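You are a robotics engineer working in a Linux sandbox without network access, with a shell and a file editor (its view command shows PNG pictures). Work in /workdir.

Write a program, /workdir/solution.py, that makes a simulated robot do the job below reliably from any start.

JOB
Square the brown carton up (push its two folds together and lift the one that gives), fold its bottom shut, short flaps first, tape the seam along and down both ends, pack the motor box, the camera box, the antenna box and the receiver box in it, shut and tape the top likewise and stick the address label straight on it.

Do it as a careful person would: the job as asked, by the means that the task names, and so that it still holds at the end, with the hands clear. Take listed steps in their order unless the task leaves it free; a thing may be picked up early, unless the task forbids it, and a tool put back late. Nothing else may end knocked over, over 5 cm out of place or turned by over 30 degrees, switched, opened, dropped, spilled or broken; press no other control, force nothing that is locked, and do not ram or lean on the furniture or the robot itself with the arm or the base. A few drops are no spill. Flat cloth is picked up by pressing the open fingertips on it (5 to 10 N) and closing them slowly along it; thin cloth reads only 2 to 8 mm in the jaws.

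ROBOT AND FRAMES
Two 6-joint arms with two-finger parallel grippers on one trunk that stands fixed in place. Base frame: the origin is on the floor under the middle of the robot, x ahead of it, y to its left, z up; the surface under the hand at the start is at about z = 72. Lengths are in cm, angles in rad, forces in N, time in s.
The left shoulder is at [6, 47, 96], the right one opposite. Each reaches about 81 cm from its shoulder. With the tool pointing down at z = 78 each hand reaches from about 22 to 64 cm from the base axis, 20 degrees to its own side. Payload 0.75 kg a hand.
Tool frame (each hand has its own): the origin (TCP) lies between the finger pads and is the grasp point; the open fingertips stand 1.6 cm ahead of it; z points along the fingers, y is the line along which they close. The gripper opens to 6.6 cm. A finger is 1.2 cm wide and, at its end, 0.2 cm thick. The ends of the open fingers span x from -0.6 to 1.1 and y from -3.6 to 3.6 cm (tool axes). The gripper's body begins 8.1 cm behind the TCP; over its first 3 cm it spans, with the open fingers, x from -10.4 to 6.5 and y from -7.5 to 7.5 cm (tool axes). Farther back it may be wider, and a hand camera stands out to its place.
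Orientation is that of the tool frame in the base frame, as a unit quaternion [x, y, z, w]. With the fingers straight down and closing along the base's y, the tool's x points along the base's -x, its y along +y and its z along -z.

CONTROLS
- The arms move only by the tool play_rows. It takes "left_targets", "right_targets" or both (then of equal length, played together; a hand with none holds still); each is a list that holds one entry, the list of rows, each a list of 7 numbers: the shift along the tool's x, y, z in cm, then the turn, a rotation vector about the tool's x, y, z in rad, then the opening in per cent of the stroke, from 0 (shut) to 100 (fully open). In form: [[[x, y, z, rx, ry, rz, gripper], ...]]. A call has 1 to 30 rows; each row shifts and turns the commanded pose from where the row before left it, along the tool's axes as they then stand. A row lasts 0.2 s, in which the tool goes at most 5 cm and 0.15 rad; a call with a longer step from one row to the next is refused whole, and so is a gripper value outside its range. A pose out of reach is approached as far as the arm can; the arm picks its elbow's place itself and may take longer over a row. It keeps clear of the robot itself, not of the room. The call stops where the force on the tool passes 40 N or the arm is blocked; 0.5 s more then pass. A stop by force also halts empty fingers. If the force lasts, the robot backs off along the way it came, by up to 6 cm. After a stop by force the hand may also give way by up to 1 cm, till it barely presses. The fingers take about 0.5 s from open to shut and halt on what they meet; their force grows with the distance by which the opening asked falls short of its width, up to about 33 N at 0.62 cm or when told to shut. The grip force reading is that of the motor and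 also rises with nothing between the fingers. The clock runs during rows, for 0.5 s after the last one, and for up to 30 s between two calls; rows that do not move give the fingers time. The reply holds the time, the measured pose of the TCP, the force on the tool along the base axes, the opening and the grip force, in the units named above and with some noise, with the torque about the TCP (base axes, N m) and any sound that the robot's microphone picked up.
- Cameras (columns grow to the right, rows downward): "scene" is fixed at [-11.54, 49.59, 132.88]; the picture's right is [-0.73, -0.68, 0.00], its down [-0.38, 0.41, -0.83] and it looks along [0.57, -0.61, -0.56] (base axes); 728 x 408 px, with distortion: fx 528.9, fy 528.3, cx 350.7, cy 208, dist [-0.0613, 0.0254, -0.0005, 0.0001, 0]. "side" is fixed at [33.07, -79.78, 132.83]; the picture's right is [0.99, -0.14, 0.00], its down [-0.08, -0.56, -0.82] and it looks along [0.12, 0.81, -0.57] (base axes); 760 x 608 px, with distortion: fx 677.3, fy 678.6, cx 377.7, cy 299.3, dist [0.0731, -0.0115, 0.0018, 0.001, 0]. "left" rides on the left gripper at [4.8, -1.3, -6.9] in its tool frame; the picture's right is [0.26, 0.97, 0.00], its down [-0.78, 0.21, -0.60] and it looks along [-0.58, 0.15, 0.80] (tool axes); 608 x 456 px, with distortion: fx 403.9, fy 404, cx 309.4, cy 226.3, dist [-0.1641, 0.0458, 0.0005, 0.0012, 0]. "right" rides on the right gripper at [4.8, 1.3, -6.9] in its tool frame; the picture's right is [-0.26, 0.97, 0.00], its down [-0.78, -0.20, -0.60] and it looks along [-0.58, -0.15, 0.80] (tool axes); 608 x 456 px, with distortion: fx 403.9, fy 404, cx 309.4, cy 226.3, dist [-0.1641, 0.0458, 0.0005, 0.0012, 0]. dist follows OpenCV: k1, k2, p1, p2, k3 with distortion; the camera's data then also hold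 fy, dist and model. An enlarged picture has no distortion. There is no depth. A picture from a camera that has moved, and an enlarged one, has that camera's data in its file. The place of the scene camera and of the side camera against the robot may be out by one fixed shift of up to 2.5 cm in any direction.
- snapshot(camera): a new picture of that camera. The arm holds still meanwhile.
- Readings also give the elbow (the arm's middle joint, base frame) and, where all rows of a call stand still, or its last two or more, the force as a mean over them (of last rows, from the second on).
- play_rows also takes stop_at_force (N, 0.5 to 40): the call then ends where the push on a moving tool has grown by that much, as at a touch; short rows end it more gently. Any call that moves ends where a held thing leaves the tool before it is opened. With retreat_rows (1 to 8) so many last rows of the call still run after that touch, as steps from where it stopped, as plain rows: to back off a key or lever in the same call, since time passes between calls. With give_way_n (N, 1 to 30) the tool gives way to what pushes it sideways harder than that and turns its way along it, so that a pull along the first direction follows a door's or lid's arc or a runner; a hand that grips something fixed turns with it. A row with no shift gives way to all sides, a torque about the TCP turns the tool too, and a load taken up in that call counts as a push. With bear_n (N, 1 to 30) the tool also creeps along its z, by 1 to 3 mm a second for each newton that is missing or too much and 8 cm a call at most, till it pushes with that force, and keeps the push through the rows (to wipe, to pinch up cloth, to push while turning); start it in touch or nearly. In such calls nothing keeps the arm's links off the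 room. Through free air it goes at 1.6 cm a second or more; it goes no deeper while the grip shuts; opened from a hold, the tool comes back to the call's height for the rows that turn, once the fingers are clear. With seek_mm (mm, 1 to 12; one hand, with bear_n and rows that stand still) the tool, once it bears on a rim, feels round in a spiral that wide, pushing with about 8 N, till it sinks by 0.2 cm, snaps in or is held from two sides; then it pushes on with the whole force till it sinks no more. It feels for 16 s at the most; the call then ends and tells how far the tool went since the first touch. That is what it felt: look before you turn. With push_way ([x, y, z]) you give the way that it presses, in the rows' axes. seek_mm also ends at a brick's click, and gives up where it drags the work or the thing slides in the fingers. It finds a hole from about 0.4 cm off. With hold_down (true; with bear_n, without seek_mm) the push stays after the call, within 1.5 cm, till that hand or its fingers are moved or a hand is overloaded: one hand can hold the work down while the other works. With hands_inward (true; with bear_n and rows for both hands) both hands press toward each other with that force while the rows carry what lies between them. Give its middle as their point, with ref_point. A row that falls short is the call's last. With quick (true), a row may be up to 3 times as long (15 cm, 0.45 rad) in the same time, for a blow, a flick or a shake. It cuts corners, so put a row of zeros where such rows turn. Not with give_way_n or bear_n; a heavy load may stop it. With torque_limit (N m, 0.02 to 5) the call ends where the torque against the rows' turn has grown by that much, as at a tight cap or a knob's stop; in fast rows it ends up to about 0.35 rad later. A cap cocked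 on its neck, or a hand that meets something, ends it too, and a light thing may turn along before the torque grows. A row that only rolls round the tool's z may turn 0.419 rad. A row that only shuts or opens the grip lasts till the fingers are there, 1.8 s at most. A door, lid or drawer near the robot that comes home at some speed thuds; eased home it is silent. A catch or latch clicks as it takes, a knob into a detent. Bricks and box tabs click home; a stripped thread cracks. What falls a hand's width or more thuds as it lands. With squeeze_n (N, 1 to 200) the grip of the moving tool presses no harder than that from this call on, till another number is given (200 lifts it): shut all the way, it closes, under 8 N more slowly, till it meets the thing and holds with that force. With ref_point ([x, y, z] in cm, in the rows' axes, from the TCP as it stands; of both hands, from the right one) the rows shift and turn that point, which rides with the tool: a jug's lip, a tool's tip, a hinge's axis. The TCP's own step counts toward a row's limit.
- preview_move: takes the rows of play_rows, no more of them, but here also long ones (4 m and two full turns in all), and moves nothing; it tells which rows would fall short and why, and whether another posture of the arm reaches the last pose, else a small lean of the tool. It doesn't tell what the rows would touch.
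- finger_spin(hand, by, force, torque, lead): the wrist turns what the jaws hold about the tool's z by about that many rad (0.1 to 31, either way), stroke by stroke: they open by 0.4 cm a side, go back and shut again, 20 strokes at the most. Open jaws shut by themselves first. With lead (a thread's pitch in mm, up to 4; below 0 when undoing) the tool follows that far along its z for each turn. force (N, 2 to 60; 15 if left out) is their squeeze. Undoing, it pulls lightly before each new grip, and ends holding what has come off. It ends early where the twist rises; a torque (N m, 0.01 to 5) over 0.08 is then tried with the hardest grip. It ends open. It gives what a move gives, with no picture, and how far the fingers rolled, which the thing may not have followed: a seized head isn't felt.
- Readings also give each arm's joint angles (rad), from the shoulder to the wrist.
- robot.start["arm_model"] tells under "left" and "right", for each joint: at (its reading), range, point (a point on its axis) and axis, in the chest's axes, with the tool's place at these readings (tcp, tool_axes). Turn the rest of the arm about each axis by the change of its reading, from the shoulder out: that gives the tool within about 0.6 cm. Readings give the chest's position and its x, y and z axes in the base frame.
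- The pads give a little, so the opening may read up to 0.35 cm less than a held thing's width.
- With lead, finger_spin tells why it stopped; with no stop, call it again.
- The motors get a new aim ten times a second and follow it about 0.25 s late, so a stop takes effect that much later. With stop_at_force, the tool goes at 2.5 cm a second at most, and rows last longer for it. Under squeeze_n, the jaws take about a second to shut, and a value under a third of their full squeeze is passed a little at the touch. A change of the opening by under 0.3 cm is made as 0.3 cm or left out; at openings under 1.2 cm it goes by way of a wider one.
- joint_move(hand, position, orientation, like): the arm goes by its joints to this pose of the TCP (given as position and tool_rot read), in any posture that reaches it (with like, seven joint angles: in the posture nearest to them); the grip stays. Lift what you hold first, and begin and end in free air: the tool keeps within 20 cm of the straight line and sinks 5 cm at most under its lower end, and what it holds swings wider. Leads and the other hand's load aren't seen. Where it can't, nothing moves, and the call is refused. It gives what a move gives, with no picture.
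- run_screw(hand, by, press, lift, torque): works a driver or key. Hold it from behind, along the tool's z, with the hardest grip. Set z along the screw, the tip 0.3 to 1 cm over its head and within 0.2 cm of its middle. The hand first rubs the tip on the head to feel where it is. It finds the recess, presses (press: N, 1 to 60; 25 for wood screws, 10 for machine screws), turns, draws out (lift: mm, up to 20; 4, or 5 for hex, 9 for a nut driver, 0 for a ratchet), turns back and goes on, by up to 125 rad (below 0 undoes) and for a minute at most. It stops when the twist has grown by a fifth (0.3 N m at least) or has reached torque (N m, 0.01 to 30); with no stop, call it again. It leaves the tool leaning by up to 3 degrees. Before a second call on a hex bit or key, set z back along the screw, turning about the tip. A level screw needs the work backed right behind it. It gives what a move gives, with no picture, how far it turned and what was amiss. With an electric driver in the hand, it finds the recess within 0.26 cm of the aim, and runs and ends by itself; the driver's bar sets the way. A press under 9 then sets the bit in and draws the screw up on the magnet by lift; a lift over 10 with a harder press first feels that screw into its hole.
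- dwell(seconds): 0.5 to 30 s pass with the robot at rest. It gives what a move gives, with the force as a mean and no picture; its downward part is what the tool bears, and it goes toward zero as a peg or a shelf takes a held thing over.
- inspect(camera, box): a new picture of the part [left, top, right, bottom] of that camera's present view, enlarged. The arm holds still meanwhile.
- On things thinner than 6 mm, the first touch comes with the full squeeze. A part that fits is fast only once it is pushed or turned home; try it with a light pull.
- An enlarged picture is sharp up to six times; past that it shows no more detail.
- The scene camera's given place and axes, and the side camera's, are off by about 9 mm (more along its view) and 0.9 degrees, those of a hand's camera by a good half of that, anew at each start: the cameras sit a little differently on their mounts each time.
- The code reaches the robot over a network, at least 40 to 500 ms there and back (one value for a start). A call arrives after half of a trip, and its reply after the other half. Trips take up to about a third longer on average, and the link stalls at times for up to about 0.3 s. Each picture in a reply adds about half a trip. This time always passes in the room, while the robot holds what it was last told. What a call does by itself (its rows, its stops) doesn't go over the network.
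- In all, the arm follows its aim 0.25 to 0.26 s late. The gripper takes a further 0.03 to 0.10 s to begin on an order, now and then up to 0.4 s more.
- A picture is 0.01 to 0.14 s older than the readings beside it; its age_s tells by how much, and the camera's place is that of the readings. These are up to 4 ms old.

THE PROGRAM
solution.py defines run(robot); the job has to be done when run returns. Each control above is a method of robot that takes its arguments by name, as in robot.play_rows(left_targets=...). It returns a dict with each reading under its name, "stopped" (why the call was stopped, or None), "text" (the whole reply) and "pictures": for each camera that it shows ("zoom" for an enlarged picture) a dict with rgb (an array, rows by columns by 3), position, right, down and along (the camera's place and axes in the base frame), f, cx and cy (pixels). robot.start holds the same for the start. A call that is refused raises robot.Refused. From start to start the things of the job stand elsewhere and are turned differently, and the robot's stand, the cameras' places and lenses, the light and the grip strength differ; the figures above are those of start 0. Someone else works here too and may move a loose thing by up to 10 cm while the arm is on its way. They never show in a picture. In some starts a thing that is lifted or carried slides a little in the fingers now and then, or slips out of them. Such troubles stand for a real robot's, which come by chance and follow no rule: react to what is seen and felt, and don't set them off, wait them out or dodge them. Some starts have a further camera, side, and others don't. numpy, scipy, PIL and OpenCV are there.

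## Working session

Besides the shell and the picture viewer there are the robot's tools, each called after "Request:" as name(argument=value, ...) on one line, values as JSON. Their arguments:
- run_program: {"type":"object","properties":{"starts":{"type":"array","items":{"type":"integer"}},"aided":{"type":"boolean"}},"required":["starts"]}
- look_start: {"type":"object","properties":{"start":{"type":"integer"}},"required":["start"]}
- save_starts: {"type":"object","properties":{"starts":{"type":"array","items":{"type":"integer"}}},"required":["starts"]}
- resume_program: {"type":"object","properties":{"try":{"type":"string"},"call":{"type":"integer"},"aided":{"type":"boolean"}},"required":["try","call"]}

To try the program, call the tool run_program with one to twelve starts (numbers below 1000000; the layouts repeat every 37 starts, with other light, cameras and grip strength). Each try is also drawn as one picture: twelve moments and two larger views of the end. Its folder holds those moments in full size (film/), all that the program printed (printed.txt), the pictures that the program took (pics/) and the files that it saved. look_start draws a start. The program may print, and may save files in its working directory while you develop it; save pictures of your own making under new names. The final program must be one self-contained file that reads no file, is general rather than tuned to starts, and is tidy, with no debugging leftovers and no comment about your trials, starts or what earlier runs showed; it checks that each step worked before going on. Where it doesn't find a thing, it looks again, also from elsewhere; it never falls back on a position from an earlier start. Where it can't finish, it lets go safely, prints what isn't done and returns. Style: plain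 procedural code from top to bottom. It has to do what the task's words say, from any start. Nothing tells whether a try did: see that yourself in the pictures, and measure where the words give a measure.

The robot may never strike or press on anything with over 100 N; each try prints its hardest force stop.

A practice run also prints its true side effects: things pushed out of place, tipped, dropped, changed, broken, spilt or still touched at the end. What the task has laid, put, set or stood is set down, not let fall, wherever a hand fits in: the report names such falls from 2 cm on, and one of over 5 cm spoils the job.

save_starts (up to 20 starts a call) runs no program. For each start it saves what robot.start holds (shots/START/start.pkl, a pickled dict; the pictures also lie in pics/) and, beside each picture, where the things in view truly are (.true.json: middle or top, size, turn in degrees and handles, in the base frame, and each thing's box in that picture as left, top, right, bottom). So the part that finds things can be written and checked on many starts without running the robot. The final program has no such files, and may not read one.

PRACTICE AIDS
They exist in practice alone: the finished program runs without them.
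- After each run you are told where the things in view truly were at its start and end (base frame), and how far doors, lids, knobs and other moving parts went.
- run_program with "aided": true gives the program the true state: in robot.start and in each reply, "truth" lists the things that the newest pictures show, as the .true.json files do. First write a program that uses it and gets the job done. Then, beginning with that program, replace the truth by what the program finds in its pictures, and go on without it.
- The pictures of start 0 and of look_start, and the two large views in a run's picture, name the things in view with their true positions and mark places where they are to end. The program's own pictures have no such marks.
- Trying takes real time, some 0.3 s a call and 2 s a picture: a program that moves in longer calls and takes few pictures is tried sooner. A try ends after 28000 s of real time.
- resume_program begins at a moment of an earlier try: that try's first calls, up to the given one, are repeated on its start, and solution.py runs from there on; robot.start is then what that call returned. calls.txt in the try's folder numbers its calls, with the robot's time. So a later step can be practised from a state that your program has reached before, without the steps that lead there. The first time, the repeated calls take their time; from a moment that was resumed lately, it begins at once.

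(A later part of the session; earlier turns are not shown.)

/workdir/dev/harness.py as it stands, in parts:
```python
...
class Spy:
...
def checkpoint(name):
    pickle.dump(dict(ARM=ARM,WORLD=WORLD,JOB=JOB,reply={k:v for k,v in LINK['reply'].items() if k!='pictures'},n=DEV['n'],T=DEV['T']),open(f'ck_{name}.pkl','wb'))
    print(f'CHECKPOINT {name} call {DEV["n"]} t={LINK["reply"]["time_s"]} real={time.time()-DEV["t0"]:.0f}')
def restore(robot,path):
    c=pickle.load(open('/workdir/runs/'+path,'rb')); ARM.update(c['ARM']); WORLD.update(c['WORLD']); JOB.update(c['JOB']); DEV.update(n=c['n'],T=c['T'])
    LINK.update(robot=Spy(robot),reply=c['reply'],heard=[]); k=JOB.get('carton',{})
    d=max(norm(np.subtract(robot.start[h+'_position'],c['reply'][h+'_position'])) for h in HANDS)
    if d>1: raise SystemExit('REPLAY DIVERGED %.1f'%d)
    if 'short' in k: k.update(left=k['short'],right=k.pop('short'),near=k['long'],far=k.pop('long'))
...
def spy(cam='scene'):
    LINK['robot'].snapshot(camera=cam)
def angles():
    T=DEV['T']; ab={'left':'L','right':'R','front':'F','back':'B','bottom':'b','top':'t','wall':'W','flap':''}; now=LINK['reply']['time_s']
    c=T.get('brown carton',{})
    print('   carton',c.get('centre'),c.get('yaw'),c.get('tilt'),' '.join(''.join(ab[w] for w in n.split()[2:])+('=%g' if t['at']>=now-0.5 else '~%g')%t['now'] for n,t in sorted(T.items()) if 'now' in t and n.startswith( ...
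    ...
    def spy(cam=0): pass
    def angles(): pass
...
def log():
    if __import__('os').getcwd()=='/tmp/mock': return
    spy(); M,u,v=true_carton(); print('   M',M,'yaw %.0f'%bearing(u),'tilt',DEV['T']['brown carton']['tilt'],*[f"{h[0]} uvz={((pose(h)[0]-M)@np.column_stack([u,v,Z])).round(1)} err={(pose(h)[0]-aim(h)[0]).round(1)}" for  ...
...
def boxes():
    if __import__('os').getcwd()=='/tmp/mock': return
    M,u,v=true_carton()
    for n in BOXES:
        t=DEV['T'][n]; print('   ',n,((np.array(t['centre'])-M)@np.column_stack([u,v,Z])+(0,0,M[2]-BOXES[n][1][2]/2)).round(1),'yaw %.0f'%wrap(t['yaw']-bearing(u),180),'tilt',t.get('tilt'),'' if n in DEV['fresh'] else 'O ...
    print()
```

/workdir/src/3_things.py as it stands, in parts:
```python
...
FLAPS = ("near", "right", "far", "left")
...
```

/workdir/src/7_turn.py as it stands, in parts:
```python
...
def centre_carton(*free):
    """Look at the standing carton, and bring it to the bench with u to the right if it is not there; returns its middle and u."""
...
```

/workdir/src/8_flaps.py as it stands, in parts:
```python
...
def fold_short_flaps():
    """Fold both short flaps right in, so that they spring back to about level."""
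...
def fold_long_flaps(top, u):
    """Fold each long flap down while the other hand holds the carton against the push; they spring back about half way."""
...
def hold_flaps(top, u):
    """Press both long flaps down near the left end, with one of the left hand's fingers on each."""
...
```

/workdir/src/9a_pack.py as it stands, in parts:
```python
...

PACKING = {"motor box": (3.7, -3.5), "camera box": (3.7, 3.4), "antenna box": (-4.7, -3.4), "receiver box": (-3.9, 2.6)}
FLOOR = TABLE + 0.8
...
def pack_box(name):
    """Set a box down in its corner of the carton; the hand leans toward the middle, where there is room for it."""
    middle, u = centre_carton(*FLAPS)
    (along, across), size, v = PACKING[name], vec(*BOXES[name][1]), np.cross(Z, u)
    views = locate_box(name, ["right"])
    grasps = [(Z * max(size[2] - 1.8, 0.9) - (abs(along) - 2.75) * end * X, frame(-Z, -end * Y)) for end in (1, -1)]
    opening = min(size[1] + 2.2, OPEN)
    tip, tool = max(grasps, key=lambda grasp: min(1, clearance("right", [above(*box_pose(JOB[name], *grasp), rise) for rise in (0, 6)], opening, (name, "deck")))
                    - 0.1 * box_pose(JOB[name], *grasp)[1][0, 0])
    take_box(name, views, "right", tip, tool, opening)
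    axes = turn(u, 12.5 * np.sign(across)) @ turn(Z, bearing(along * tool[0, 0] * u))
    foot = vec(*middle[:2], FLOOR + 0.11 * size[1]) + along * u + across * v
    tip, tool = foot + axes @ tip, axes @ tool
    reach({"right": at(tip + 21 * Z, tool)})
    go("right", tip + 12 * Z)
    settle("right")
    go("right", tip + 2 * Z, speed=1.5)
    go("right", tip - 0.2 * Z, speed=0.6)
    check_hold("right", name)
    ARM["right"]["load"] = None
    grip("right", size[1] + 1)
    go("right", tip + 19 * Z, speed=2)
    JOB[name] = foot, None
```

```bash
cd /workdir && cat src/5_boxes.py src/4_find.py; grep -h "carton \[" runs/075_start0/printed.txt runs/077_start0/printed.txt | head -20
```

```text
# ---------------------------------------------------------------- the boxes

PARKING = {"antenna box": (3.5, 4.8), "receiver box": (3.5, -4.8), "motor box": (13.5, 4.8), "camera box": (13.5, -4.8)}


def locate_box(name, hands):
    middle = JOB[name][0]
    hand = min(hands, key=lambda hand: norm(middle - shoulder(hand)) + 5 * SIDE[hand])
    return locate(name, lambda views, radius: find_box(name, views, middle, radius), [hand], middle + 2 * Z, 30)


def box_pose(place, tip, tool):
    """A pose given in the axes of a box that stands at a place (middle of its foot, yaw), put in the base frame."""
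    middle, yaw = place
    return middle + turn(Z, yaw) @ tip, turn(Z, yaw) @ tool


def best_grasp(name, place):
    """The roomiest way to take a box from the table: (merit, hand, tip, tool, opening), in the axes of the box."""
    size = vec(*BOXES[name][1])
    options = []
    for across, skew, roll, tilt, slide, spare in itertools.product(
            (X, -X, Y, -Y), (0, -18, 18), (0, -13, 13), (0, -20, 20, -35, 35, -48, 48), (0, -1, 1), (2.4, 1.3)):
        closing, along = turn(Z, skew) @ across, np.cross(across, Z)
        wide = abs(across @ size) / cos(skew) / cos(roll) + 2 * abs(sin(skew))
        if wide < 5.8:
            tool = turn(along, roll) @ frame(np.cross(closing, Z) * sin(tilt) - Z * cos(tilt), closing)
            opening = min(wide + spare, OPEN)
            tip = (Z * max(size[2] - 2.2, 0.95, 0.8 + opening / 2 * abs(sin(roll)))
                   + along * (slide * (abs(along @ size) / 2 - 1.4) + along @ tool[:, 2]))
            awkward = 0.01 * abs(tilt) + 0.25 * abs(slide) + 0.02 * abs(skew) + 0.04 * abs(roll)
            options.append((0.5 * (opening - wide) - awkward, tip, tool, opening))
    best = (-9.0, None, None, None, None)
    for (merit, tip, tool, opening), hand in itertools.product(sorted(options, key=lambda option: -option[0]), HANDS):
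        if merit + 1.5 > best[0]:
            clear = clearance(hand, [above(*box_pose(place, tip, tool), rise) for rise in (0, 3, 6)], opening, (name, "carton"))
            if clear > 0.15:
                merit += min(clear, 1.5) - 0.1 * (box_pose(place, tip, tool)[1][:, 0] @ vec(1, 0, 1) > 0)
                best = max(best, (merit, hand, tip, tool, opening), key=lambda option: option[0])
    return best


def best_push(name):
    """The push that brings a box to the best place for a grasp: (merit there, hand, tool, from, to)."""
    (middle, yaw), size = JOB[name], vec(*BOXES[name][1])
    points = middle + skin(size * (-0.5, -0.5, 0), size * (0.5, 0.5, 1)) @ turn(Z, yaw).T
    best = (-9.0, None, None, None, None)
    for way in map(heading, range(0, 360, 30)):
        if middle[0] + 6 * way[0] < min(middle[0], 38) or min(gap(points + k * way, (name, "table", "carton")) for k in (2, 4, 6)) < 0.8:
            continue
        rim = (size[:2] / 2 / (np.abs(way @ turn(Z, yaw))[:2] + 1e-6)).min()
        pushes = []
        for hand, tilt, azimuth, roll in itertools.product(HANDS, (10, 25, 38, 48), (-50, -25, 0, 25, 50), (0, 90, -90)):
            lean = bearing(middle - shoulder(hand)) + azimuth
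            tool = frame(heading(lean) * sin(tilt) - Z * cos(tilt), heading(lean + 90 + roll))
            start = middle + Z - (rim + 1.5 + max(0, -way @ tool[:, 2]) * 1.5 * size[2]) * way
            poses = [above(start, tool, rise) for rise in (0, 3, 6)] + [(start + 4 * way, tool), (start + 7.5 * way, tool)]
            clear = clearance(hand, poses, 0, (name, "carton"))
            if clear > 0.8 and clearance(hand, poses[:2], 0, ("carton",)) > 0.3:
                pushes.append((min(clear, 2) - 0.02 * tilt, hand, tool, start, start + 7.5 * way))
        if pushes:
            merit = best_grasp(name, (middle + 5 * way, yaw))[0] - 0.5 * (gap(points + 5 * way, set(WORLD) - {"carton"}) < 0.5)
            best = max(best, (merit, *max(pushes, key=lambda push: push[0])[1:]), key=lambda option: option[0])
    return best


def push_box(hand, tool, start, end):
    reach({hand: at(*above(start, tool, 6), 0)})
    go(hand, *above(start, tool, 1.5))
    settle(hand)
    move({hand: at(start)}, {hand: at(end)}, speed=1.2)
    move({hand: at(end + unit(start - end))}, {hand: at(*above(end + unit(start - end), tool, 6))})


def take_box(name, views, hand, tip, tool, opening):
    """Take a box by a grasp given in its axes and lift it clear."""
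    size, (middle, yaw) = vec(*BOXES[name][1]), JOB[name]
    reach({hand: at(*above(*box_pose(JOB[name], tip, tool), 6), opening)})
    if not find_box(name, views + [picture(hand)], middle, 3) or norm(JOB[name][0] - middle) > 1.2:
        raise Trouble(f"the {name} is no longer where it was")
    JOB[name] = JOB[name][0], yaw + wrap(JOB[name][1] - yaw, 90 if size[0] == size[1] else 180)
    grasp = box_pose(JOB[name], tip, tool)
    go(hand, *above(*grasp, 3))
    settle(hand)
    go(hand, *grasp, speed=1.2)
    grip(hand, 0, 4)
    check_hold(hand, name)
    ARM[hand]["load"] = (skin(size * (-0.5, -0.5, 0), size * (0.5, 0.5, 1)) - tip) @ tool
    del WORLD[name]
    go(hand, *above(*grasp, 6), speed=1.5)
    check_hold(hand, name)


def check_hold(hand, name):
    if width(hand) < 2:
        ARM[hand]["load"] = None
        raise Trouble(f"the {hand} hand does not hold the {name}")


def park_box(name):
    """Put a box on the robot's deck, out of the carton's way and in reach of the right hand."""
    for pushes in range(4):
        views = locate_box(name, HANDS)
        merit, hand, tip, tool, opening = best_grasp(name, JOB[name])
        better, *push = best_push(name) if merit < 1.6 and pushes < 3 else (merit,)
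        if better < merit + 0.4:
            break
        push_box(*push)
    if hand is None:
        raise Trouble(f"no hand can get at the {name}")
    take_box(name, views, hand, tip, tool, opening)
    size, options = vec(*BOXES[name][1]), []
    for yaw in range(0, 360, 90 if size[0] == size[1] else 180):
        place = vec(*PARKING[name], DECK), yaw
        poses = [above(*box_pose(place, tip, tool), rise) for rise in (0, 6)]
        if clearance(hand, poses, opening, ("deck",)) > 0.5:
            options.append((effort(inverse(hand, *poses[1]), ARM[hand]["q"]) + 3 * max(0, poses[1][1][0, 2]), yaw))
    JOB[name] = vec(*PARKING[name], DECK), min(options)[1]
    tip, tool = box_pose(JOB[name], tip, tool)
    reach({hand: at(tip + 6 * Z, tool)})
    go(hand, tip + 1.5 * Z)
    go(hand, tip - 0.1 * Z, speed=0.7)
    check_hold(hand, name)
    ARM[hand]["load"] = None
    grip(hand, opening)
    WORLD[name] = placed(*JOB[name][0], JOB[name][1], [(Z * size[2] / 2, size)])
    go(hand, *above(tip, tool, 6))


def park_boxes():
    while names := [name for name in BOXES if JOB[name][0][2] == TABLE]:
        park_box(max(names, key=lambda name: best_grasp(name, JOB[name])[0]))


# ---------------------------------------------------------------- looking

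SIGHT = {hand: frame(vec(-0.43, -0.12 * SIDE[hand], 0.9), Y) for hand in HANDS}
SURVEY = {
    "left": [(0.78, 0.15, 1.3, 0.42, 1.1, 1.03), (0.77, 0.53, 0.82, 0.11, 1.68, 0.44), (0.65, 0.6, 1.08, 0.06, 1.23, -0.9),
             (0.86, 0.19, 1.18, -0.58, 1.79, -1.64), (0.99, 0.34, 1.65, -1.13, 1.08, -0.97), (0.91, 0.19, 1.77, -0.53, 0.74, -0.89),
             (-0.03, 0.02, 1.83, 0.98, 1.67, 0.28), (-0.45, 0.14, 2.23, 1.61, 1.62, 0.32)],
    "right": [(0.82, 0.2, 1.48, -0.1, 1.56, 1.27), (0.21, 0.03, 1.75, 0.89, 1.37, 1.0), (-0.14, 0.06, 1.6, 1.15, 1.26, 1.27),
              (-0.36, 0.51, 1.62, 1.42, 1.83, 0.97), (-0.44, 0.07, 1.52, 0.26, 2.0, -0.37), (0.16, 0.02, 2.07, 0.86, 1.04, -0.89),
              (0.74, 0.12, 1.47, -0.1, 1.21, -0.61), (0.64, 0.59, 0.84, 0.22, 1.54, -0.29)]}


def viewpoint(hand, point, far, around, used, line):
    """The nearest free posture from which a hand's camera sees a point, not close to the places used before.

    Where a line is given, the camera looks along it from its own end if it can.
    """
    options = []
    for slope, azimuth, roll in itertools.product((48, 60, 72), range(0, 360, 30), range(0, 360, 30)):
        eye = point + far * (cos(slope) * heading(azimuth) + sin(slope) * Z)
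        tool = frame(point - eye, heading(roll + 15)) @ SIGHT[hand].T
        q = inverse(hand, eye - tool @ LENS[hand], tool)
        if q is not None and ease(hand, q) > 0.2 and abs(q[3]) < 2 and all(norm(eye - other) > far / 2 for other in used):
            askew = 0.01 * abs(slope - 60) if line is None else 0.05 * slope + 0.04 * abs(wrap(azimuth - bearing(SIDE[hand] * line)))
            options.append((effort(q, ARM[hand]["q"]) + askew, eye, q))
    other_arm = cKDTree(np.vstack(body(OTHER[hand], around, OPEN)))
    for _, eye, q in sorted(options, key=lambda option: option[0]):
        sight = np.linspace(point, eye, 12)
        if (room(hand, q, OPEN) > 3 and other_arm.query(np.vstack(body(hand, q, OPEN) + [sight]))[0].min() > 5.5
                and gap(sight[2:], ("carton", "gun")) > 1):
            return q, eye
    return None, None


def locate(name, find, hands, point, far, line=None):
    """Look at a point with some hands' cameras till `find` makes out the thing, each time from elsewhere and farther off."""
    used, views = [], []
    for more in (0, 6, 14, 20):
        postures = {hand: ARM[hand]["q"] if hand in hands or busy(hand) else REST for hand in HANDS}
        ready = []
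        for hand in hands:
            q, eye = viewpoint(hand, point, far + more, postures[OTHER[hand]], used, line)
            if q is not None:
                postures[hand], ready, used = q, ready + [hand], used + [eye]
        travel({hand: (q, OPEN) for hand, q in postures.items() if not busy(hand)})
        views = [view for view in views if view["hand"] not in ready] + [picture(hand) for hand in ready]
        if views and find(views, 12 + more):
            return views
    raise Trouble(f"the {name} is not to be seen")


def look_round():
    """Calibrate the arms from pictures all round the table and find the things in them."""
    WORLD["unseen"] = [block((50, 0, TABLE), np.eye(3), (80, 200, 22)), block((80, 0, TABLE), np.eye(3), (36, 200, 56))]
    views = []
    for order in (1, -1):
        for postures in list(zip(*SURVEY.values()))[::order]:
            travel({hand: (np.array(q) - (0, 0.1 * (order < 0), 0, 0, 0, 0), OPEN) for hand, q in zip(HANDS, postures)})
            views += [picture(hand) for hand in HANDS]
        points = calibrate(views)
        if points is not None:
            break
    else:
        raise Trouble("the pictures do not show enough to calibrate the arms")
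    searches = {"label": (find_label, "left", vec(55, 16, LABEL_HEIGHT), 22), "gun": (find_gun, "right", vec(50, -55, TABLE), 22),
                "flat carton": (find_flat_carton, "right", vec(44, -22, TABLE), 22)}
    searches.update({name: (partial(find_box, name), "left", vec(43, 12, TABLE), 32) for name in BOXES})
    for name, (find, hand, middle, radius) in searches.items():
        if not find(views, middle, radius):
            locate(name, lambda views, _: find(views, middle, radius), [hand], middle, 42)
    del WORLD["unseen"]
    WORLD["leaflet"] = [find_leaflet(points)]


   carton [31.7, -9.4, 84.7] -91.0 90 Bb=0 Bt=1.2 BW=90.1 Fb~0.1 Ft~0.6 Lb=172 Lt=0 LW=89.9 Rb=172 Rt=-0 RW=89.9
   carton [31.8, -9.3, 84.6] -91.0 90 Bb=0 Bt=1.3 BW=90.8 Fb=0.2 Ft=0.3 Lb=96.5 Lt~-0 LW=89.2 Rb=96.6 Rt~-0 RW=89.2
   carton [28.3, -10.3, 84.5] -96.0 90 Bb=14.5 Bt=-0.6 BW=92.4 Fb=5.6 Ft~0.3 Lb=96.4 Lt~-0 LW=87.6 Rb=96.5 Rt=-0 RW=87.6
   carton [30.7, 0.8, 84.6] -137.0 90 Bb=4 Bt=-1.2 BW=92.6 Fb=90.5 Ft~0.3 Lb=96.3 Lt=-0 LW=87.4 Rb=96.5 Rt~-0 RW=87.4
   carton [31.6, -9.3, 84.6] -91.0 88 Bb=13.4 Bt=1.3 BW=92.6 Fb=3.5 Ft=-0.1 Lb=96.5 Lt=-0 LW=87.4 Rb=96.6 Rt~-0 RW=87.4
   carton [31.4, -9.3, 84.6] -91.0 89 Bb=32 Bt=1.3 BW=92.6 Fb=3 Ft=3.5 Lb=96.5 Lt~-0 LW=87.4 Rb=96.6 Rt=-0 RW=87.4
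   carton [31.4, -9.4, 84.6] -91.0 90 Bb=52.1 Bt=1.3 BW=92.6 Fb=2.2 Ft=4.3 Lb=96.5 Lt~-0 LW=87.4 Rb=96.6 Rt=-0 RW=87.4
   carton [31.5, -9.4, 84.6] -91.0 90 Bb=69.9 Bt=2.7 BW=92.6 Fb=1.2 Ft=2.9 Lb=96.5 Lt~-0 LW=87.4 Rb=96.6 Rt=-0 RW=87.4
   carton [32.0, -9.2, 84.6] -91.0 90 Bb=89.6 Bt=3.6 BW=92.6 Fb=-0.4 Ft=0.3 Lb=96.4 Lt~-0 LW=87.4 Rb=96.6 Rt=-0 RW=87.4
   carton [32.0, -9.2, 84.6] -91.0 90 Bb=90.5 Bt=3.7 BW=92.6 Fb=-0.5 Ft=0.1 Lb=96.4 Lt~-0 LW=87.4 Rb=96.6 Rt=-0 RW=87.4
   carton [32.1, -9.3, 84.6] -91.0 90 Bb=90.5 Bt=4.5 BW=92.5 Fb=11 Ft=-0.5 Lb=96.4 Lt~-0 LW=87.5 Rb=96.6 Rt=-0 RW=87.5
   carton [32.2, -9.6, 84.6] -91.0 90 Bb=90.6 Bt=4.8 BW=91.3 Fb=25.7 Ft=-0.5 Lb=96.4 Lt~-0 LW=88.7 Rb=96.6 Rt=-0 RW=88.7
   carton [32.2, -9.6, 84.6] -91.0 90 Bb=90.6 Bt=4.9 BW=91.3 Fb=47.2 Ft=-0.5 Lb=96.4 Lt~-0 LW=88.7 Rb=96.6 Rt=-0 RW=88.7
   carton [32.2, -9.6, 84.6] -91.0 90 Bb=90.6 Bt=5.2 BW=91.3 Fb=73.3 Ft=-0.8 Lb=96.4 Lt=-0 LW=88.7 Rb=96.6 Rt~-0 RW=88.7
   carton [32.2, -9.6, 84.6] -91.0 90 Bb=90.6 Bt=5 BW=91.3 Fb=90.6 Ft~-0.8 Lb=96.4 Lt=-0 LW=88.7 Rb=96.6 Rt~-0 RW=88.7
   carton [32.1, -9.6, 84.6] -91.0 90 Bb=90.6 Bt=4.7 BW=91.3 Fb=90.6 Ft~-0.8 Lb=96.4 Lt=-0 LW=88.7 Rb=96.6 Rt~-0 RW=88.7
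   carton [32.1, -9.6, 84.6] -91.0 90 Bb=90.6 Bt=4.2 BW=91.3 Fb=90.6 Ft~-0.8 Lb=96.4 Lt=-0 LW=88.7 Rb=96.6 Rt~-0 RW=88.7
   carton [31.8, -9.6, 84.6] -91.0 90 Bb=53.4 Bt~4.2 BW=91.6 Fb=51.7 Ft=1.8 Lb=96.4 Lt=-0 LW=88.4 Rb=96.5 Rt=-0 RW=88.4
```

```bash
cd /workdir && cp -r src bak/src_0555 && python - <<'E'
import re
p='src/9a_pack.py'; s=open(p).read()
s=s.replace('PACKING = {"motor box": (3.7, -3.5), "camera box": (3.7, 3.4), "antenna box": (-4.7, -3.4), "receiver box": (-3.9, 2.6)}',
 'PACKING = {"motor box": (2.2, -3.5), "camera box": (2.3, 3.4), "antenna box": (-5.7, -3.4), "receiver box": (-4.9, 2.6)}')
s=s.replace('(abs(along) - 2.75) * end * X','(abs(along) - np.clip(abs(along), 2.5, 3.3)) * end * X')
open(p,'w').write(s)
E
cat > dev/m6.py <<'E'
def main(robot):
    restore(robot,'094_start0/ck_splayed.pkl')
    for n in PACKING: pack_box(n)
    spy(); boxes(); checkpoint('packed')
    fold_short_flaps(); spy(); spy('left'); angles(); boxes(); checkpoint('shorts2')
    middle,u=centre_carton(*FLAPS); top=middle+5.5*Z; fold_long_flaps(top,u); spy(); angles(); checkpoint('creased2')
    middle,u=centre_carton(*FLAPS); top=middle+5.5*Z; hold_flaps(top,u); log(); angles(); checkpoint('held2')
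E
dev/mk dev/m6.py && python dev/mock.py 0 094_start0/ck_splayed.pkl | tail -12
```

```text
05:48:44
CHECKPOINT packed call 432 t=740.8 real=2
CHECKPOINT shorts2 call 439 t=765.9 real=3
CHECKPOINT creased2 call 455 t=802.7 real=3
CHECKPOINT held2 call 459 t=812.9 real=3
END t 812.9 calls 459 real 3
MOCK OK 79 calls 812.9 s
```

Request:
resume_program(try="094_start0", call=380, aided=true)

```text
start 0: the program ran to its end; ended at 844 s after 129 calls; force stops 0; side effects: ct carton back top is still touched; ct carton front top is still touched; picture: runs/096_start0/film.png
truly, at the start (base frame, cm): brown carton middle [44.3, -10.8, 72.2], turned -108.0 degrees; motor box middle [37.4, 23.9, 74.0], turned 157.0 degrees; brown carton inside top [40.1, -9.4, 79.8], turned -108.0 degrees; camera box middle [31.3, 6.9, 73.8], turned 117.0 degrees; antenna box middle [46.6, 22.0, 73.4], turned -79.0 degrees; receiver box middle [41.0, 9.2, 73.2], turned 88.0 degrees; address label middle [56.1, 13.2, 79.5], turned -66.0 degrees; label feeder middle [59.6, 14.8, 75.7], turned -66.0 degrees; brown carton left bottom flap middle [37.3, -4.9, 72.8], turned to 0.0 degrees (shut 90.0, open 0.0); brown carton back bottom flap middle [31.3, -22.4, 73.1], turned to 0.0 degrees (shut 90.0, open 0.0); brown carton front bottom flap middle [35.9, -8.1, 72.2], turned to 0.0 degrees (shut 90.0, open 0.0); brown carton back wall middle [39.8, -25.1, 73.1], turned to 178.0 degrees (shut 90.0, open 0.0); brown carton right bottom flap middle [30.6, -25.8, 72.4], turned to -0.0 degrees (shut 90.0, open 0.0); brown carton left wall middle [45.4, -7.5, 72.8], turned to 2.0 degrees (shut 90.0, open 0.0); brown carton right wall middle [38.7, -28.4, 72.4],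 turned to 2.0 degrees (shut 90.0, open 0.0); brown carton back top flap middle [48.2, -27.8, 73.1], turned to 0.0 degrees (shut 90.0, open 0.0)
truly, at the end (base frame, cm): brown carton middle [30.5, -9.2, 77.2], turned 90.0 degrees; motor box middle [34.4, -10.8, 74.6], turned 84.0 degrees; camera box middle [41.7, -11.9, 74.4], turned -92.0 degrees; antenna box middle [34.3, -3.3, 74.1], turned 89.0 degrees; receiver box middle [40.7, -4.3, 73.9], turned -91.0 degrees; address label middle [56.1, 13.2, 79.5], turned -66.0 degrees; brown carton right top flap middle [38.2, -1.7, 81.9], turned to 90.2 degrees (shut 90.0, open 0.0); brown carton right wall middle [38.2, 2.1, 77.2], turned to 89.4 degrees (shut 90.0, open 0.0); brown carton front top flap middle [34.3, -9.2, 82.3], turned to 90.3 degrees (shut 90.0, open 0.0); brown carton back top flap middle [42.0, -9.0, 82.3], turned to 90.3 degrees (shut 90.0, open 0.0); brown carton right bottom flap middle [38.2, -1.7, 72.5], turned to 89.8 degrees (shut 90.0, open 0.0); brown carton back wall middle [45.9, -9.0, 77.2], turned to 90.6 degrees (shut 90.0, open 0.0); brown carton front bottom flap middle [34.3, -9.2, 72.2], turned to 90.1 degrees (shut 90.0, open 0.0); brown carton back bottom flap middle [42.0, -9.0, 72.2], turned to 90.0 degrees (shut 90.0, open 0.0); brown carton left top flap middle [38.2, -16.5, 81.5], turned to 96.1 degrees (shut 90.0, open 0.0); brown carton left bottom flap middle [38.2, -16.4, 72.5], turned to 89.8 degrees (shut 90.0, open 0.0)
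truly, parts that move: brown carton left bottom flap turns from 90 (shut) to 0 (open) degrees: 0 at the start, 0 to 96.7 on the way, 89.8 at the end; brown carton back bottom flap turns from 90 (shut) to 0 (open) degrees: 0 at the start, 0 to 90.8 on the way, 90 at the end; brown carton front bottom flap turns from 90 (shut) to 0 (open) degrees: 0 at the start, 0 to 90.6 on the way, 90.1 at the end; brown carton back wall turns from 90 (shut) to 0 (open) degrees: 178 at the start, 90.6 to 178 on the way, 90.6 at the end; brown carton right bottom flap turns from 90 (shut) to 0 (open) degrees: -0 at the start, -0 to 100.7 on the way, 89.8 at the end; brown carton left wall turns from 90 (shut) to 0 (open) degrees: 2 at the start, 2 to 89.4 on the way, 89.4 at the end; brown carton right wall turns from 90 (shut) to 0 (open) degrees: 2 at the start, 2 to 89.4 on the way, 89.4 at the end; brown carton back top flap turns from 90 (shut) to 0 (open) degrees: 0 at the start, -81.7 to 90.4 on the way, 90.3 at the end
 0.2 -0.2]
   carton [30.3, -9.5, 77.2] 91.0 90 Bt=-44.7 Ft=-37 Lt=96.3 Rt=83.9
   M [37.95 -9.1  77.2 ] yaw -90 tilt 90 l uvz=[-3.5 -7.8 11.5] err=[ 0.1  0.3 -0.1] r uvz=[-0.1  7.2 11.3] err=[-0.6  0.5 -0.3]
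   carton [30.3, -9.1, 77.2] 90.0 90 Bt=14.2 Ft=0.4 Lt=96.2 Rt=83.7
   M [37.95 -9.1  77.2 ] yaw -90 tilt 90 l uvz=[-3.5 -7.8 11.5] err=[ 0.1  0.3 -0.1] r uvz=[ 0.4  5.8 11.1] err=[-0.   0.  -0.2]
   carton [30.3, -9.1, 77.2] 90.0 90 Bt=26.2 Ft=0.6 Lt=96.2 Rt=84.6
   M [37.95 -9.1  77.2 ] yaw -90 tilt 90 l uvz=[-3.4 -7.7 11.6] err=[0.2 0.2 0. ] r uvz=[0.4 3.4 9.7] err=[-0.3  0.1 -0.4]
   carton [30.3, -9.1, 77.2] 90.0 90 Bt=49.2 Ft=0.9 Lt=96.2 Rt=87.3
   M [38.05 -9.2  77.2 ] yaw -90 tilt 90 l uvz=[-3.5 -7.8 11.6] err=[ 0.2  0.2 -0. ] r uvz=[0.3 2.  7.6] err=[-0.4  0.  -0.4]
   carton [30.4, -9.2, 77.2] 90.0 90 Bt=70 Ft=0.5 Lt=96.2 Rt=88.6
   M [38.15 -9.2  77.2 ] yaw -90 tilt 90 l uvz=[-3.4 -7.9 11.6] err=[0.2 0.1 0. ] r uvz=[0.1 2.  5.7] err=[-0.5  0.3 -0.4]
   carton [30.5, -9.2, 77.2] 90.0 90 Bt=87 Ft=-0.9 Lt=96.2 Rt=89.5
   M [38.15 -9.2  77.2 ] yaw -90 tilt 90 l uvz=[-3.3 -5.6 11.5] err=[-0.5 -0.1 -0.1] r uvz=[0.2 2.  5.3] err=[-0.5  0.2 -0.8]
   carton [30.5, -9.2, 77.2] 90.0 90 Bt=90.3 Ft=-7.3 Lt=96.2 Rt=90
   M [38.15 -9.2  77.2 ] yaw -90 tilt 90 l uvz=[-4.8 -2.6 11.1] err=[ 0.3  0.3 -0.2] r uvz=[0.2 2.  5.3] err=[-0.5  0.2 -0.8]
   carton [30.5, -9.2, 77.2] 90.0 90 Bt=90.3 Ft=20.1 Lt=96.2 Rt=90
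   M [38.15 -9.2  77.2 ] yaw -90 tilt 90 l uvz=[-4.9 -0.5  9.8] err=[ 0.3  0.3 -0.1] r uvz=[0.1 1.9 5.3] err=[-0.6  0.2 -0.8]
   carton [30.5, -9.2, 77.2] 90.0 90 Bt=90.3 Ft=43.3 Lt=96.2 Rt=90
   M [38.15 -9.2  77.2 ] yaw -90 tilt 90 l uvz=[-4.9  0.6  7.5] err=[ 0.4  0.3 -0.1] r uvz=[0.2 2.  5.3] err=[-0.6  0.2 -0.8]
   carton [30.5, -9.2, 77.2] 90.0 90 Bt=90.3 Ft=68.1 Lt=96.2 Rt=90
   M [38.15 -9.2  77.2 ] yaw -90 tilt 90 l uvz=[-5.   0.5  5.5] err=[ 0.6  0.5 -0.3] r uvz=[0.2 2.  5.3] err=[-0.5  0.2 -0.8]
   carton [30.5, -9.2, 77.2] 90.0 90 Bt=90.3 Ft=90 Lt=96.2 Rt=90
   carton [30.5, -9.2, 77.2] 90.0 90 Bt=53.1 Ft=51.2 Lt=96.1 Rt=87.6
CHECKPOINT creased2 call 502 t=831.9 real=193
     835.4 carton  x 38.1 y -8.5 yaw -88.5 N56 R95 F56 L95 err [-0.1  0.5  0.3] yaw 1.5 q=0.88 cpu 1.2
   M [38.15 -9.2  77.2 ] yaw -90 tilt 90 l uvz=[-9.1 -0.7  5.3] err=[-0.4  0.4 -0.7] r uvz=[20.9 -0.1 24.2] err=[-0.2 -0.3 -0.3]
   carton [30.5, -9.2, 77.2] 90.0 90 Bt=90.3 Ft=90.3 Lt=96.1 Rt=90.2
CHECKPOINT held2 call 509 t=843.7 real=201
END t 843.7 calls 509 real 201
```

```bash
cd /workdir && cat src/9_tape.py src/6_square.py; head -30 runs/096_start0/printed.txt | cut -c1-260
```

```text
# ---------------------------------------------------------------- taping

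GRASP, NOSE, ROLLER = vec(-6.8, -1.6, -0.5), vec(15.4, -1.6, -2.4), vec(14.4, -5.05, 0)
PAD = 1.1


def locate_gun():
    middle = JOB["gun"][0]
    return locate("tape gun", lambda views, radius: find_gun(views, middle, radius), ["right"], middle, 36)


def gun_arc(place, angle, share=1.0):
    """The hand on the handle while the gun stands on its nose at an angle; the gun swivels between the pads."""
    origin, axes = place[0], turn(Z, place[1])
    tool = axes @ turn(Y, -np.interp(angle, (0, 80), (0, 35))) @ frame(-Z, Y)
    return origin + axes @ (NOSE + share * turn(Y, angle) @ (GRASP - NOSE)), tool


def hung_gun(swivel, slide):
    """The gun's origin and axes in the tool's axes; at a swivel of 0 it is in line with the fingers."""
    axes = turn(Y, swivel) @ np.column_stack([Z, Y, -X])
    return vec(0.2, 0, -PAD) - axes @ (GRASP + vec(slide, 0, PAD)), axes


def note_gun(swivel, slide):
    origin, axes = hung_gun(swivel, slide)
    load = np.vstack([middle + skin(-half, half, 2) @ axes.T for middle, _, half in gun_parts(origin, axes)])
    ARM["right"].update(load=load, point=origin + axes @ ROLLER)
    JOB["hung"] = swivel, slide


def take_gun():
    """Take the gun by its handle and lift it till it hangs from the fingers."""
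    views = locate_gun()
    tip, tool = gun_arc(JOB["gun"], 0)
    reach({"right": at(tip + 7 * Z, tool, 4.5)})
    seen = JOB["gun"][0]
    if not find_gun(views + [picture("right")], seen, 3) or norm(JOB["gun"][0] - seen) > 2:
        raise Trouble("the tape gun is no longer where it was")
    tip, tool = gun_arc(JOB["gun"], 0)
    go("right", tip + 3.5 * Z, tool)
    settle("right")
    go("right", tip, speed=1.2)
    grip("right", 0, 4)
    check_gun()
    note_gun(-11, 0)
    del WORLD["gun"]
    move(*[{"right": at(*gun_arc(JOB["gun"], angle))} for angle in range(10, 81, 10)], speed=1.5)
    tip, tool = aim("right")
    go("right", tip + 6 * Z - 8 * heading(JOB["gun"][1]), speed=1.5)
    go("right", tool=frame(-Z, tool[:, 1]))
    check_gun()


def measure_gun():
    """See by its roll of tape how the gun hangs between the fingers."""
    check_gun()
    ARM["right"]["load"] = None
    view, (tip, tool) = picture("right"), pose("right")
    view["hidden"] |= cv2.resize(cv2.dilate((tint(view, "red") > 0).astype(np.uint8), np.ones((3, 3), np.uint8)), view["hidden"].shape[::-1]) > 0

    def model(swivel, slide):
        origin, axes = hung_gun(swivel, slide)
        return gun_layers(tip + tool @ origin, tool @ axes)[1:]

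    hung, quality = fit([view], model, [(-12, 0), (0, 0)], (3, 0.5))
    print('   hung', hung, quality)
    note_gun(hung[0] if quality > 0.5 else -11, 0)
    if quality <= 0.5:
        raise Trouble("the tape gun does not hang as it should")


def check_gun():
    if not 1.5 < width("right") < 3:
        raise Trouble("the right hand does not hold the tape gun")


def lay_gun_down():
    """Stand the gun on its nose where it came from and lower its handle."""
    home = JOB["gun home"]
    tip, tool = gun_arc(home, 85)
    back = -heading(home[1])
    reach({"right": at(tip + 6 * Z + 8 * back, frame(-Z, tool[:, 1]))})
    move({"right": at(tip + 3 * Z, tool)}, speed=1.5)
    move(*[{"right": at(*gun_arc(home, angle, 0.985))} for angle in (85, 75, 60, 45, 30, 15, 0)], speed=1.3)
    ARM["right"].update(load=None, point=NONE)
    grip("right", 4.5)
    shift("right", 8 * Z)
    JOB["gun"], WORLD["gun"] = home, gun_parts(home[0], turn(Z, home[1]))


def roller_pose(point, u, lean):
    """The right hand's pose that puts the middle of the roller at a point, with the gun leaning along u."""
    axes = turn(np.cross(Z, u), lean) @ np.column_stack([-Z, -u, np.cross(Z, u)])
    tool = axes @ hung_gun(*JOB["hung"])[1].T
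    return point - tool @ ARM["right"]["point"], tool


def run_tape(top, u):
    """Roll tape from the middle of the seam over the right end and down it, and cut it off."""
    def roller(along, rise, lean, push=NONE):
        return {"right": at(*roller_pose(top + along * u + rise * Z, u, lean), push=push)}

    reach(roller(24, 5, 10)); see('beside')
    measure_gun()
    move(roller(6, 5, 25), roller(-2, 3, 25))
    settle("right"); see('above')
    move(*[roller(-2, 0.6, 25, -4 * Z)] * 2, speed=0.5); see('down')
    tip, tool = pose("right")
    note_gun(JOB["hung"][0], ((top - tip - tool @ ARM["right"]["point"])[2] + 1.2) / cos(25)); print('  slide',JOB['hung'])
    move(roller(-2, 1.2, 25, -7 * Z))
    move(roller(9, 1.2, 33, -7 * Z), speed=0.8); see('edge')
    move(roller(11, 1.1, 38, -3 * Z), speed=0.8, swing=0.06); see('c1')
    move(roller(13.2, 0.5, 46), speed=0.8, swing=0.06); see('c2')
    move(roller(14, -1.8, 60), speed=0.8, swing=0.06); see('c3')
    move(roller(12.5, -2, 62, -5 * u), speed=0.8, swing=0.06); see('c4')
    move(roller(12.5, -6, 66, -6 * u), speed=0.6); see('tab')
    move(*[roller(12.5 + out, -6, lean, -3 * u) for out, lean in ((0, 50), (0.05, 40), (0.5, 30))], speed=1.2, swing=0.06); see('lean')
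    move(roller(22, -6, 30), speed=0.8); see('off')
    move(roller(22, 3, 20))
# ---------------------------------------------------------------- squaring the carton up

PIVOT, SWING, FRONT_WALL = 11.0, 14.9, 7.6
OVERFOLD = 135


def locate_flat_carton():
    middle = JOB["flat carton"][0]
    locate("carton", lambda views, radius: find_flat_carton(views, middle, radius), HANDS, middle, 46)
    middle, yaw = JOB["flat carton"]
    x, y, _ = middle - FRONT_WALL * heading(yaw)
    JOB["carton"] = dict(x=x, y=y, yaw=yaw, lying=True, shear=2, **UNFOLDED)


def locate_carton(*free):
    """Look at the carton with the free hands; returns its middle and u."""
    middle, axes = carton_frame(JOB["carton"])
    line = None if JOB["carton"]["lying"] else axes[:, 0] * np.sign(-axes[1, 0])
    locate("carton", partial(find_carton, free), [hand for hand in HANDS if not busy(hand)], middle, 42, line)
    return carton_frame(JOB["carton"])[0], heading(JOB["carton"]["yaw"])


def carton_foot():
    """The point of the table under the carton's lowest wall or its bottom, and u."""
    return vec(JOB["carton"]["x"], JOB["carton"]["y"], TABLE), heading(JOB["carton"]["yaw"])


def stop_pose(foot, u, back=0.0):
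    """The left hand's shut fingertips at the left fold of the carton whose lower wall has its middle at `foot`."""
    return foot - (PIVOT + 0.2 + back) * u + 0.15 * Z, frame(u * sin(32) - Z * cos(32), -u)


def right_fold(foot, u, shear):
    return foot + (PIVOT + SWING * cos(shear)) * u + (CARD + SWING * sin(shear)) * Z


def lift_pose(foot, u, shear, back=0.0):
    """The right hand's fingertips side by side, their edges on the right fold."""
    return right_fold(foot, u, shear) + (0.4 + back) * u - 0.55 * Z, frame(-u * sin(24) - Z * cos(24), np.cross(u, Z))


def astride_pose(foot, u, shear, back=0.0, down=0.7):
    """The right hand astride the right fold: one finger on the wall below it and the other on the wall above."""
    tool = frame(-u * sin(28) - Z * cos(28), -u)
    return right_fold(foot, u, shear) + back * u - down * Z + 1.8 * tool[:, 1], tool


def clamp_pose(hand, point, u, roll, tilt, back=0.0):
    """Fingertips on an end wall, on the line through a point; at roll 0 the hand's back camera is up, at 90 away from the robot."""
    s, rolled = SIDE[hand], turn(u, -roll)
    return point + s * (LENGTH / 2 + 0.2 + back) * u, frame(-s * u * cos(tilt) - rolled @ Z * sin(tilt), -s * rolled @ np.cross(Z, u))


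def squaring_room(middle, yaw):
    """How much room the carton and the hands have to square it up at a place."""
    u = heading(yaw)
    foot = middle - FRONT_WALL * u
    folded = carton_faces(dict(x=foot[0], y=foot[1], yaw=yaw, lying=True, shear=OVERFOLD, **UNFOLDED))
    edges = np.linspace(folded, np.roll(folded, 1, axis=1), 9).reshape(-1, 3)
    rooms = [gap(edges, ("table", "carton")),
             clearance("left", [stop_pose(foot, u, 1.5), stop_pose(foot, u, -1)], 0, ("carton",)),
             clearance("right", [lift_pose(foot, u, shear, 1.5) for shear in (2, 20, 50, 88)], 2.4, ("carton",)),
             clearance("right", [astride_pose(foot, u, shear, 2) for shear in (25, 60, 100, OVERFOLD)], 3.6, ("carton",))]
    rooms += [clearance(hand, [clamp_pose(hand, foot + 9.3 * Z, u, 0, 10, back) for back in (0, 2.5)], OPEN, ("carton",)) for hand in HANDS]
    return min(rooms)


def pressing(hand, point, place):
    """The pose in which a hand's shut fingertips bear on a point of the flat carton when that lies at a place."""
    middle, yaw = place
    tip = middle + turn(Z, yaw) @ point
    outward = unit((tip - shoulder(hand)) * (1, 1, 0))
    lean = np.interp(norm(tip - shoulder(hand)), (57, 66), (0, 14))
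    return tip, frame(outward * sin(lean) - Z * cos(lean), np.cross(Z, outward))


def drag(points, places):
    """Slide the flat carton through places; `points` tells for one or both hands where they bear on it."""
    poses = [{hand: pressing(hand, point, place) for hand, point in points.items()} for place in places]
    travel({hand: (inverse(hand, *above(*poses[0][hand], 5)) if hand in points else REST, 0) for hand in HANDS})
    move({hand: at(tip + 1.2 * Z) for hand, (tip, _) in poses[0].items()})
    settle(*points, within=0.4)
    stages = [{hand: at(tip, push=-5 * Z) for hand, (tip, _) in poses[0].items()}] * 2
    for before, after in zip(poses, poses[1:]):
        stages.append({hand: at(tip, tool, push=3 * unit(tip - before[hand][0]) - 5 * Z) for hand, (tip, tool) in after.items()})
    move(*stages, speed=1.2)
    move({hand: at(push=NONE) for hand in points}, {hand: at(*above(*poses[-1][hand], 5)) for hand in points})


def place_flat_carton():
    """Slide the flat carton to where it lies across the robot with room all round."""
    goals = [(vec(x, y, TABLE), yaw) for x in (39.5, 37.5, 41.5) for y in range(-16, -35, -2) for yaw in (-90, -83, -97)]
    rooms = [min(squaring_room(*goal), 3) for goal in goals]
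    for _ in range(6):
        locate_flat_carton()
        middle, yaw = JOB["flat carton"]
        merits = [clear - 0.04 * norm(place - middle) - 0.15 * abs(place[0] - 39.5) - 0.04 * abs(turned + 90)
                  for clear, (place, turned) in zip(rooms, goals)]
        goal, turned = goals[np.argmax(merits)]
        if abs(yaw + 90) < 13 and 35.5 < middle[0] < 46 and squaring_room(middle, yaw) > min(1.5, max(rooms) - 0.7):
            return
        places = [(middle + (goal - middle) * k, yaw + (turned - yaw) * k) for k in np.linspace(0, 1, 7)]
        ways = []
        for point in (vec(-15, v, 0.8) for v in (0, -4.5, 4.5, -9, 9)):
            good = [tip[0] > 31 and clearance("left", [(tip, tool), above(tip, tool, 5)], 0, ("carton",)) > 1
                    for tip, tool in (pressing("left", point, place) for place in places)]
            ways.append(((good + [False]).index(False), point))
        count, point = max(ways, key=lambda way: way[0])
        if count >= 3:
            drag({"left": point, "right": vec(7, 0, 1.15)}, places[:count])
        else:
            toward = goal - middle if norm(goal - middle) > 3 else 4 * Y
            drag({"right": vec(1, 0, 1.15)}, [(middle + toward * k, yaw) for k in (0, 0.2, 1)])
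    raise Trouble("the flat carton does not slide to where there is room")


def open_carton():
    """Push the two folds together and lift the right one till the walls stand upright; returns whether it gave.

    It gives only when the fingertips bear on the cut edge of the card, so their height is taken from a touch on the table.
    """
    foot, u = carton_foot()
    starts = {"left": stop_pose(foot, u, 0.9), "right": lift_pose(foot, u, 2, 1.3)}
    reach({hand: at(*above(*start, 7), opening) for (hand, start), opening in zip(starts.items(), (0, 2.4))})
    move({hand: at(tip + 1.5 * Z) for hand, (tip, _) in starts.items()})
    settle(*HANDS)
    move({hand: at(tip - 0.45 * Z) for hand, (tip, _) in starts.items()}, speed=0.6)
    stop, start = (tip + (pose(hand)[0] - tip) * Z for hand, (tip, _) in starts.items())
    rise = 0.16
    for _ in range(4):
        move({"left": at(stop + 0.05 * Z, push=NONE), "right": at(start + rise * Z, push=NONE)}, {"right": at(start + rise * Z - 0.7 * u)})
        settle("right", within=0.06)
        move({"right": at(start + rise * Z - 3 * u)}, {"left": at(push=3 * u), "right": at(push=-3 * u)}, speed=0.6)
        error = (pose("right")[0] - start)[2] - 0.24
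        if abs(error) < 0.11:
            break
        rise -= 0.8 * error
    span = norm(pose("right")[0] - pose("left")[0])
    nose = pose("right")[0] - 0.6 * u - right_fold(foot, u, 2)

    def stages(shears, forces):
        tips = [right_fold(foot, u, shear) + nose for shear in shears]
        return [{"left": at(push=force * u), "right": at(tip, push=force * unit(stop - tip))} for tip, force in zip(tips, forces)]

    move(*stages((2, 6, 12, 18, 24, 32, 40), (10, 14, 15, 12, 9, 6, 4)), speed=0.7)
    gave = 1.1 < span - norm(pose("right")[0] - pose("left")[0]) < 3.6
    if gave:
        move(*stages(range(48, 89, 8), [4] * 6), *stages(range(80, 23, -8), [1] * 8), speed=1.3)
    else:
        move(*stages((30, 15, 4), (3, 3, 1)), speed=1.3)
    move({hand: at(aim(hand)[0] + 2.5 * SIDE[hand] * u + Z, push=NONE) for hand in HANDS})
    return gave


def raise_carton():
    """Push the half-open carton upright against the left hand and bear down on it with the right."""
    (foot, u), shear = carton_foot(), JOB["carton"]["shear"]
    reach({"left": at(*above(*stop_pose(foot, u, 1), 7), 0), "right": at(*above(*astride_pose(foot, u, shear, 2), 6), 3.6)})
    move({"left": at(stop_pose(foot, u, 0.7)[0] + 1.5 * Z), "right": at(*above(*astride_pose(foot, u, shear, 2), 1))})
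    settle(*HANDS)
    foot = foot - 0.5 * u
    move({"left": at(*stop_pose(foot, u, 0.2), push=-2 * Z), "right": at(*astride_pose(foot, u, shear, 2))}, speed=0.7)
    move(*[{"left": at(push=3 * u - 2 * Z), "right": at(*astride_pose(foot, u, angle, -0.3), push=-4 * u - 2 * Z)}
           for angle in np.linspace(shear, 88, 8)], speed=1.1)
    move({"left": at(push=NONE), "right": at(*astride_pose(foot, u, 88, -0.3, 0.9), push=-2 * u - 10 * Z)}, speed=0.6)
    shift("left", -8 * u + 14 * Z)
    set_carton(x=foot[0], y=foot[1], shear=88)


def overfold_carton():
    """Fold the carton over the other way, so that it springs back nearer to square."""
    if JOB["carton"]["shear"] < 70:
        raise_carton()
    else:
        (foot, u), shear = carton_foot(), JOB["carton"]["shear"]
        reach({"right": at(*above(*astride_pose(foot, u, shear, 1.5), 4), 3.6)})
        move({"right": at(*astride_pose(foot, u, shear, 0.6, 0))}, {"right": at(*astride_pose(foot, u, shear, 0.3, 0.5), push=-8 * Z)}, speed=0.8)
    (foot, u), shear = carton_foot(), JOB["carton"]["shear"]
    over = [at(*astride_pose(foot, u, angle, np.interp(angle, (88, 120), (0, 1)), 0.6), push=-np.interp(angle, (88, 120), (9, 4)) * Z)
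            for angle in np.linspace(shear + 3, OVERFOLD, 10)]
    back = [at(*astride_pose(foot, u, angle, 1.4 + (OVERFOLD - angle) / 30, 0.8 - (OVERFOLD - angle) / 40), push=NONE)
            for angle in range(OVERFOLD - 5, 84, -10)]
    move(*[{"right": target} for target in over + [at(push=-14 * Z)] + back + [at(back[-1][0] + 5 * u + 3 * Z)]], speed=1.4)
    set_carton(shear=85)


def square_up():
    for _ in range(9):
        locate_carton("shear")
        if JOB["carton"]["shear"] > 87:
            return
        overfold_carton()
    raise Trouble("the carton does not stay square")


     631.2 carton NOT FOUND x 37.8 y -9.0 yaw -87.3 N-32 R0 F-38 L0 err [-0.2  0.6  0.3] yaw 1.7 q=0.95 cpu 1.2
     636.2 carton  x 38.2 y -9.1 yaw -87.2 N-32 R0 F-50 L0 err [0.2 0.5 0.3] yaw 1.8 q=0.94 cpu 0.8
     640.6 motor box err [-0.2  0.5] yaw 0.9 q=0.78 cpu 0.1 
     644.8 motor box err [-0.5  0.4] yaw 0.1 q=0.82 cpu 0.2 
     668.9 carton  x 37.9 y -9.2 yaw -88.1 N-32 R0 F-38 L0 err [-0.1  0.6  0.3] yaw 0.9 q=0.95 cpu 1.2
     674.1 camera box err [-0.2  0.5] yaw 1.8 q=0.75 cpu 0.2 
     677.4 camera box err [-0.2  0.5] yaw 1.1 q=0.79 cpu 0.2 
     700.6 carton  x 37.8 y -9.0 yaw -87.4 N-32 R0 F-38 L0 err [-0.1  0.6  0.3] yaw 1.6 q=0.95 cpu 1.3
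     705.9 antenna box err [-0.4  0.4] yaw -0.0 q=0.79 cpu 0.2 
     708.9 antenna box err [-0.1  0.2] yaw 0.8 q=0.80 cpu 0.2 
     734.0 carton  x 37.8 y -9.1 yaw -88.1 N-32 R6 F-38 L0 err [-0.1  0.6  0.3] yaw 0.9 q=0.95 cpu 1.3
     739.2 receiver box err [-0.2  0.4] yaw -0.5 q=0.79 cpu 0.2 
     743.2 receiver box err [-0.1  0.2] yaw 1.0 q=0.80 cpu 0.2 
    motor box [ 1.6 -3.8 72.6] yaw -6 tilt 5 ;    camera box [ 2.6  3.5 72.7] yaw -1 tilt 6 ;    antenna box [-5.9 -3.7 72.7] yaw -1 tilt 0 ;    receiver box [-5.1  2.6 72.7] yaw -0 tilt 0 ;
CHECKPOINT packed call 460 t=763.9 real=136
     769.8 carton  x 37.8 y -9.1 yaw -88.3 N-32 R6 F-38 L0 err [-0.1  0.6  0.3] yaw 0.7 q=0.95 cpu 1.3
   carton [30.3, -9.5, 77.2] 91.0 90 Bt=-44.7 Ft=-37 Lt=96.3 Rt=83.9
    motor box [ 1.7 -3.9 72.6] yaw -6 tilt 5 ;    camera box [ 2.7  3.4 72.7] yaw -1 tilt 6 ;    antenna box [-5.9 -3.8 72.7] yaw -1 tilt 0 ;    receiver box [-5.   2.5 72.7] yaw 0 tilt 0 ;
CHECKPOINT shorts2 call 471 t=791.6 real=157
     796.2 carton  x 37.8 y -8.7 yaw -88.4 N-32 R95 F-38 L95 err [-0.2  0.6  0.3] yaw 0.6 q=0.90 cpu 1.4
   M [37.95 -9.37 77.2 ] yaw -89 tilt 90 l uvz=[ -3.7 -11.7  10.4] err=[ 0.2  0.1 -0. ] r uvz=[-0.1 15.   9.4] err=[ 0.   0.2 -0.2]
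   carton [30.3, -9.5, 77.2] 91.0 90 Bt=-44.7 Ft=-37 Lt=96.3 Rt=83.9
   M [37.95 -9.1  77.2 ] yaw -90 tilt 90 l uvz=[-3.5 -7.8 11.5] err=[ 0.1  0.3 -0.1] r uvz=[-0.1  7.2 11.3] err=[-0.6  0.5 -0.3]
   carton [30.3, -9.1, 77.2] 90.0 90 Bt=14.2 Ft=0.4 Lt=96.2 Rt=83.7
   M [37.95 -9.1  77.2 ] yaw -90 tilt 90 l uvz=[-3.5 -7.8 11.5] err=[ 0.1  0.3 -0.1] r uvz=[ 0.4  5.8 11.1] err=[-0.   0.  -0.2]
   carton [30.3, -9.1, 77.2] 90.0 90 Bt=26.2 Ft=0.6 Lt=96.2 Rt=84.6
   M [37.95 -9.1  77.2 ] yaw -90 tilt 90 l uvz=[-3.4 -7.7 11.6] err=[0.2 0.2 0. ] r uvz=[0.4 3.4 9.7] err=[-0.3  0.1 -0.4]
   carton [30.3, -9.1, 77.2] 90.0 90 Bt=49.2 Ft=0.9 Lt=96.2 Rt=87.3
   M [38.05 -9.2  77.2 ] yaw -90 tilt 90 l uvz=[-3.5 -7.8 11.6] err=[ 0.2  0.2 -0. ] r uvz=[0.3 2.  7.6] err=[-0.4  0.  -0.4]
   carton [30.4, -9.2, 77.2] 90.0 90 Bt=70 Ft=0.5 Lt=96.2 Rt=88.6
```

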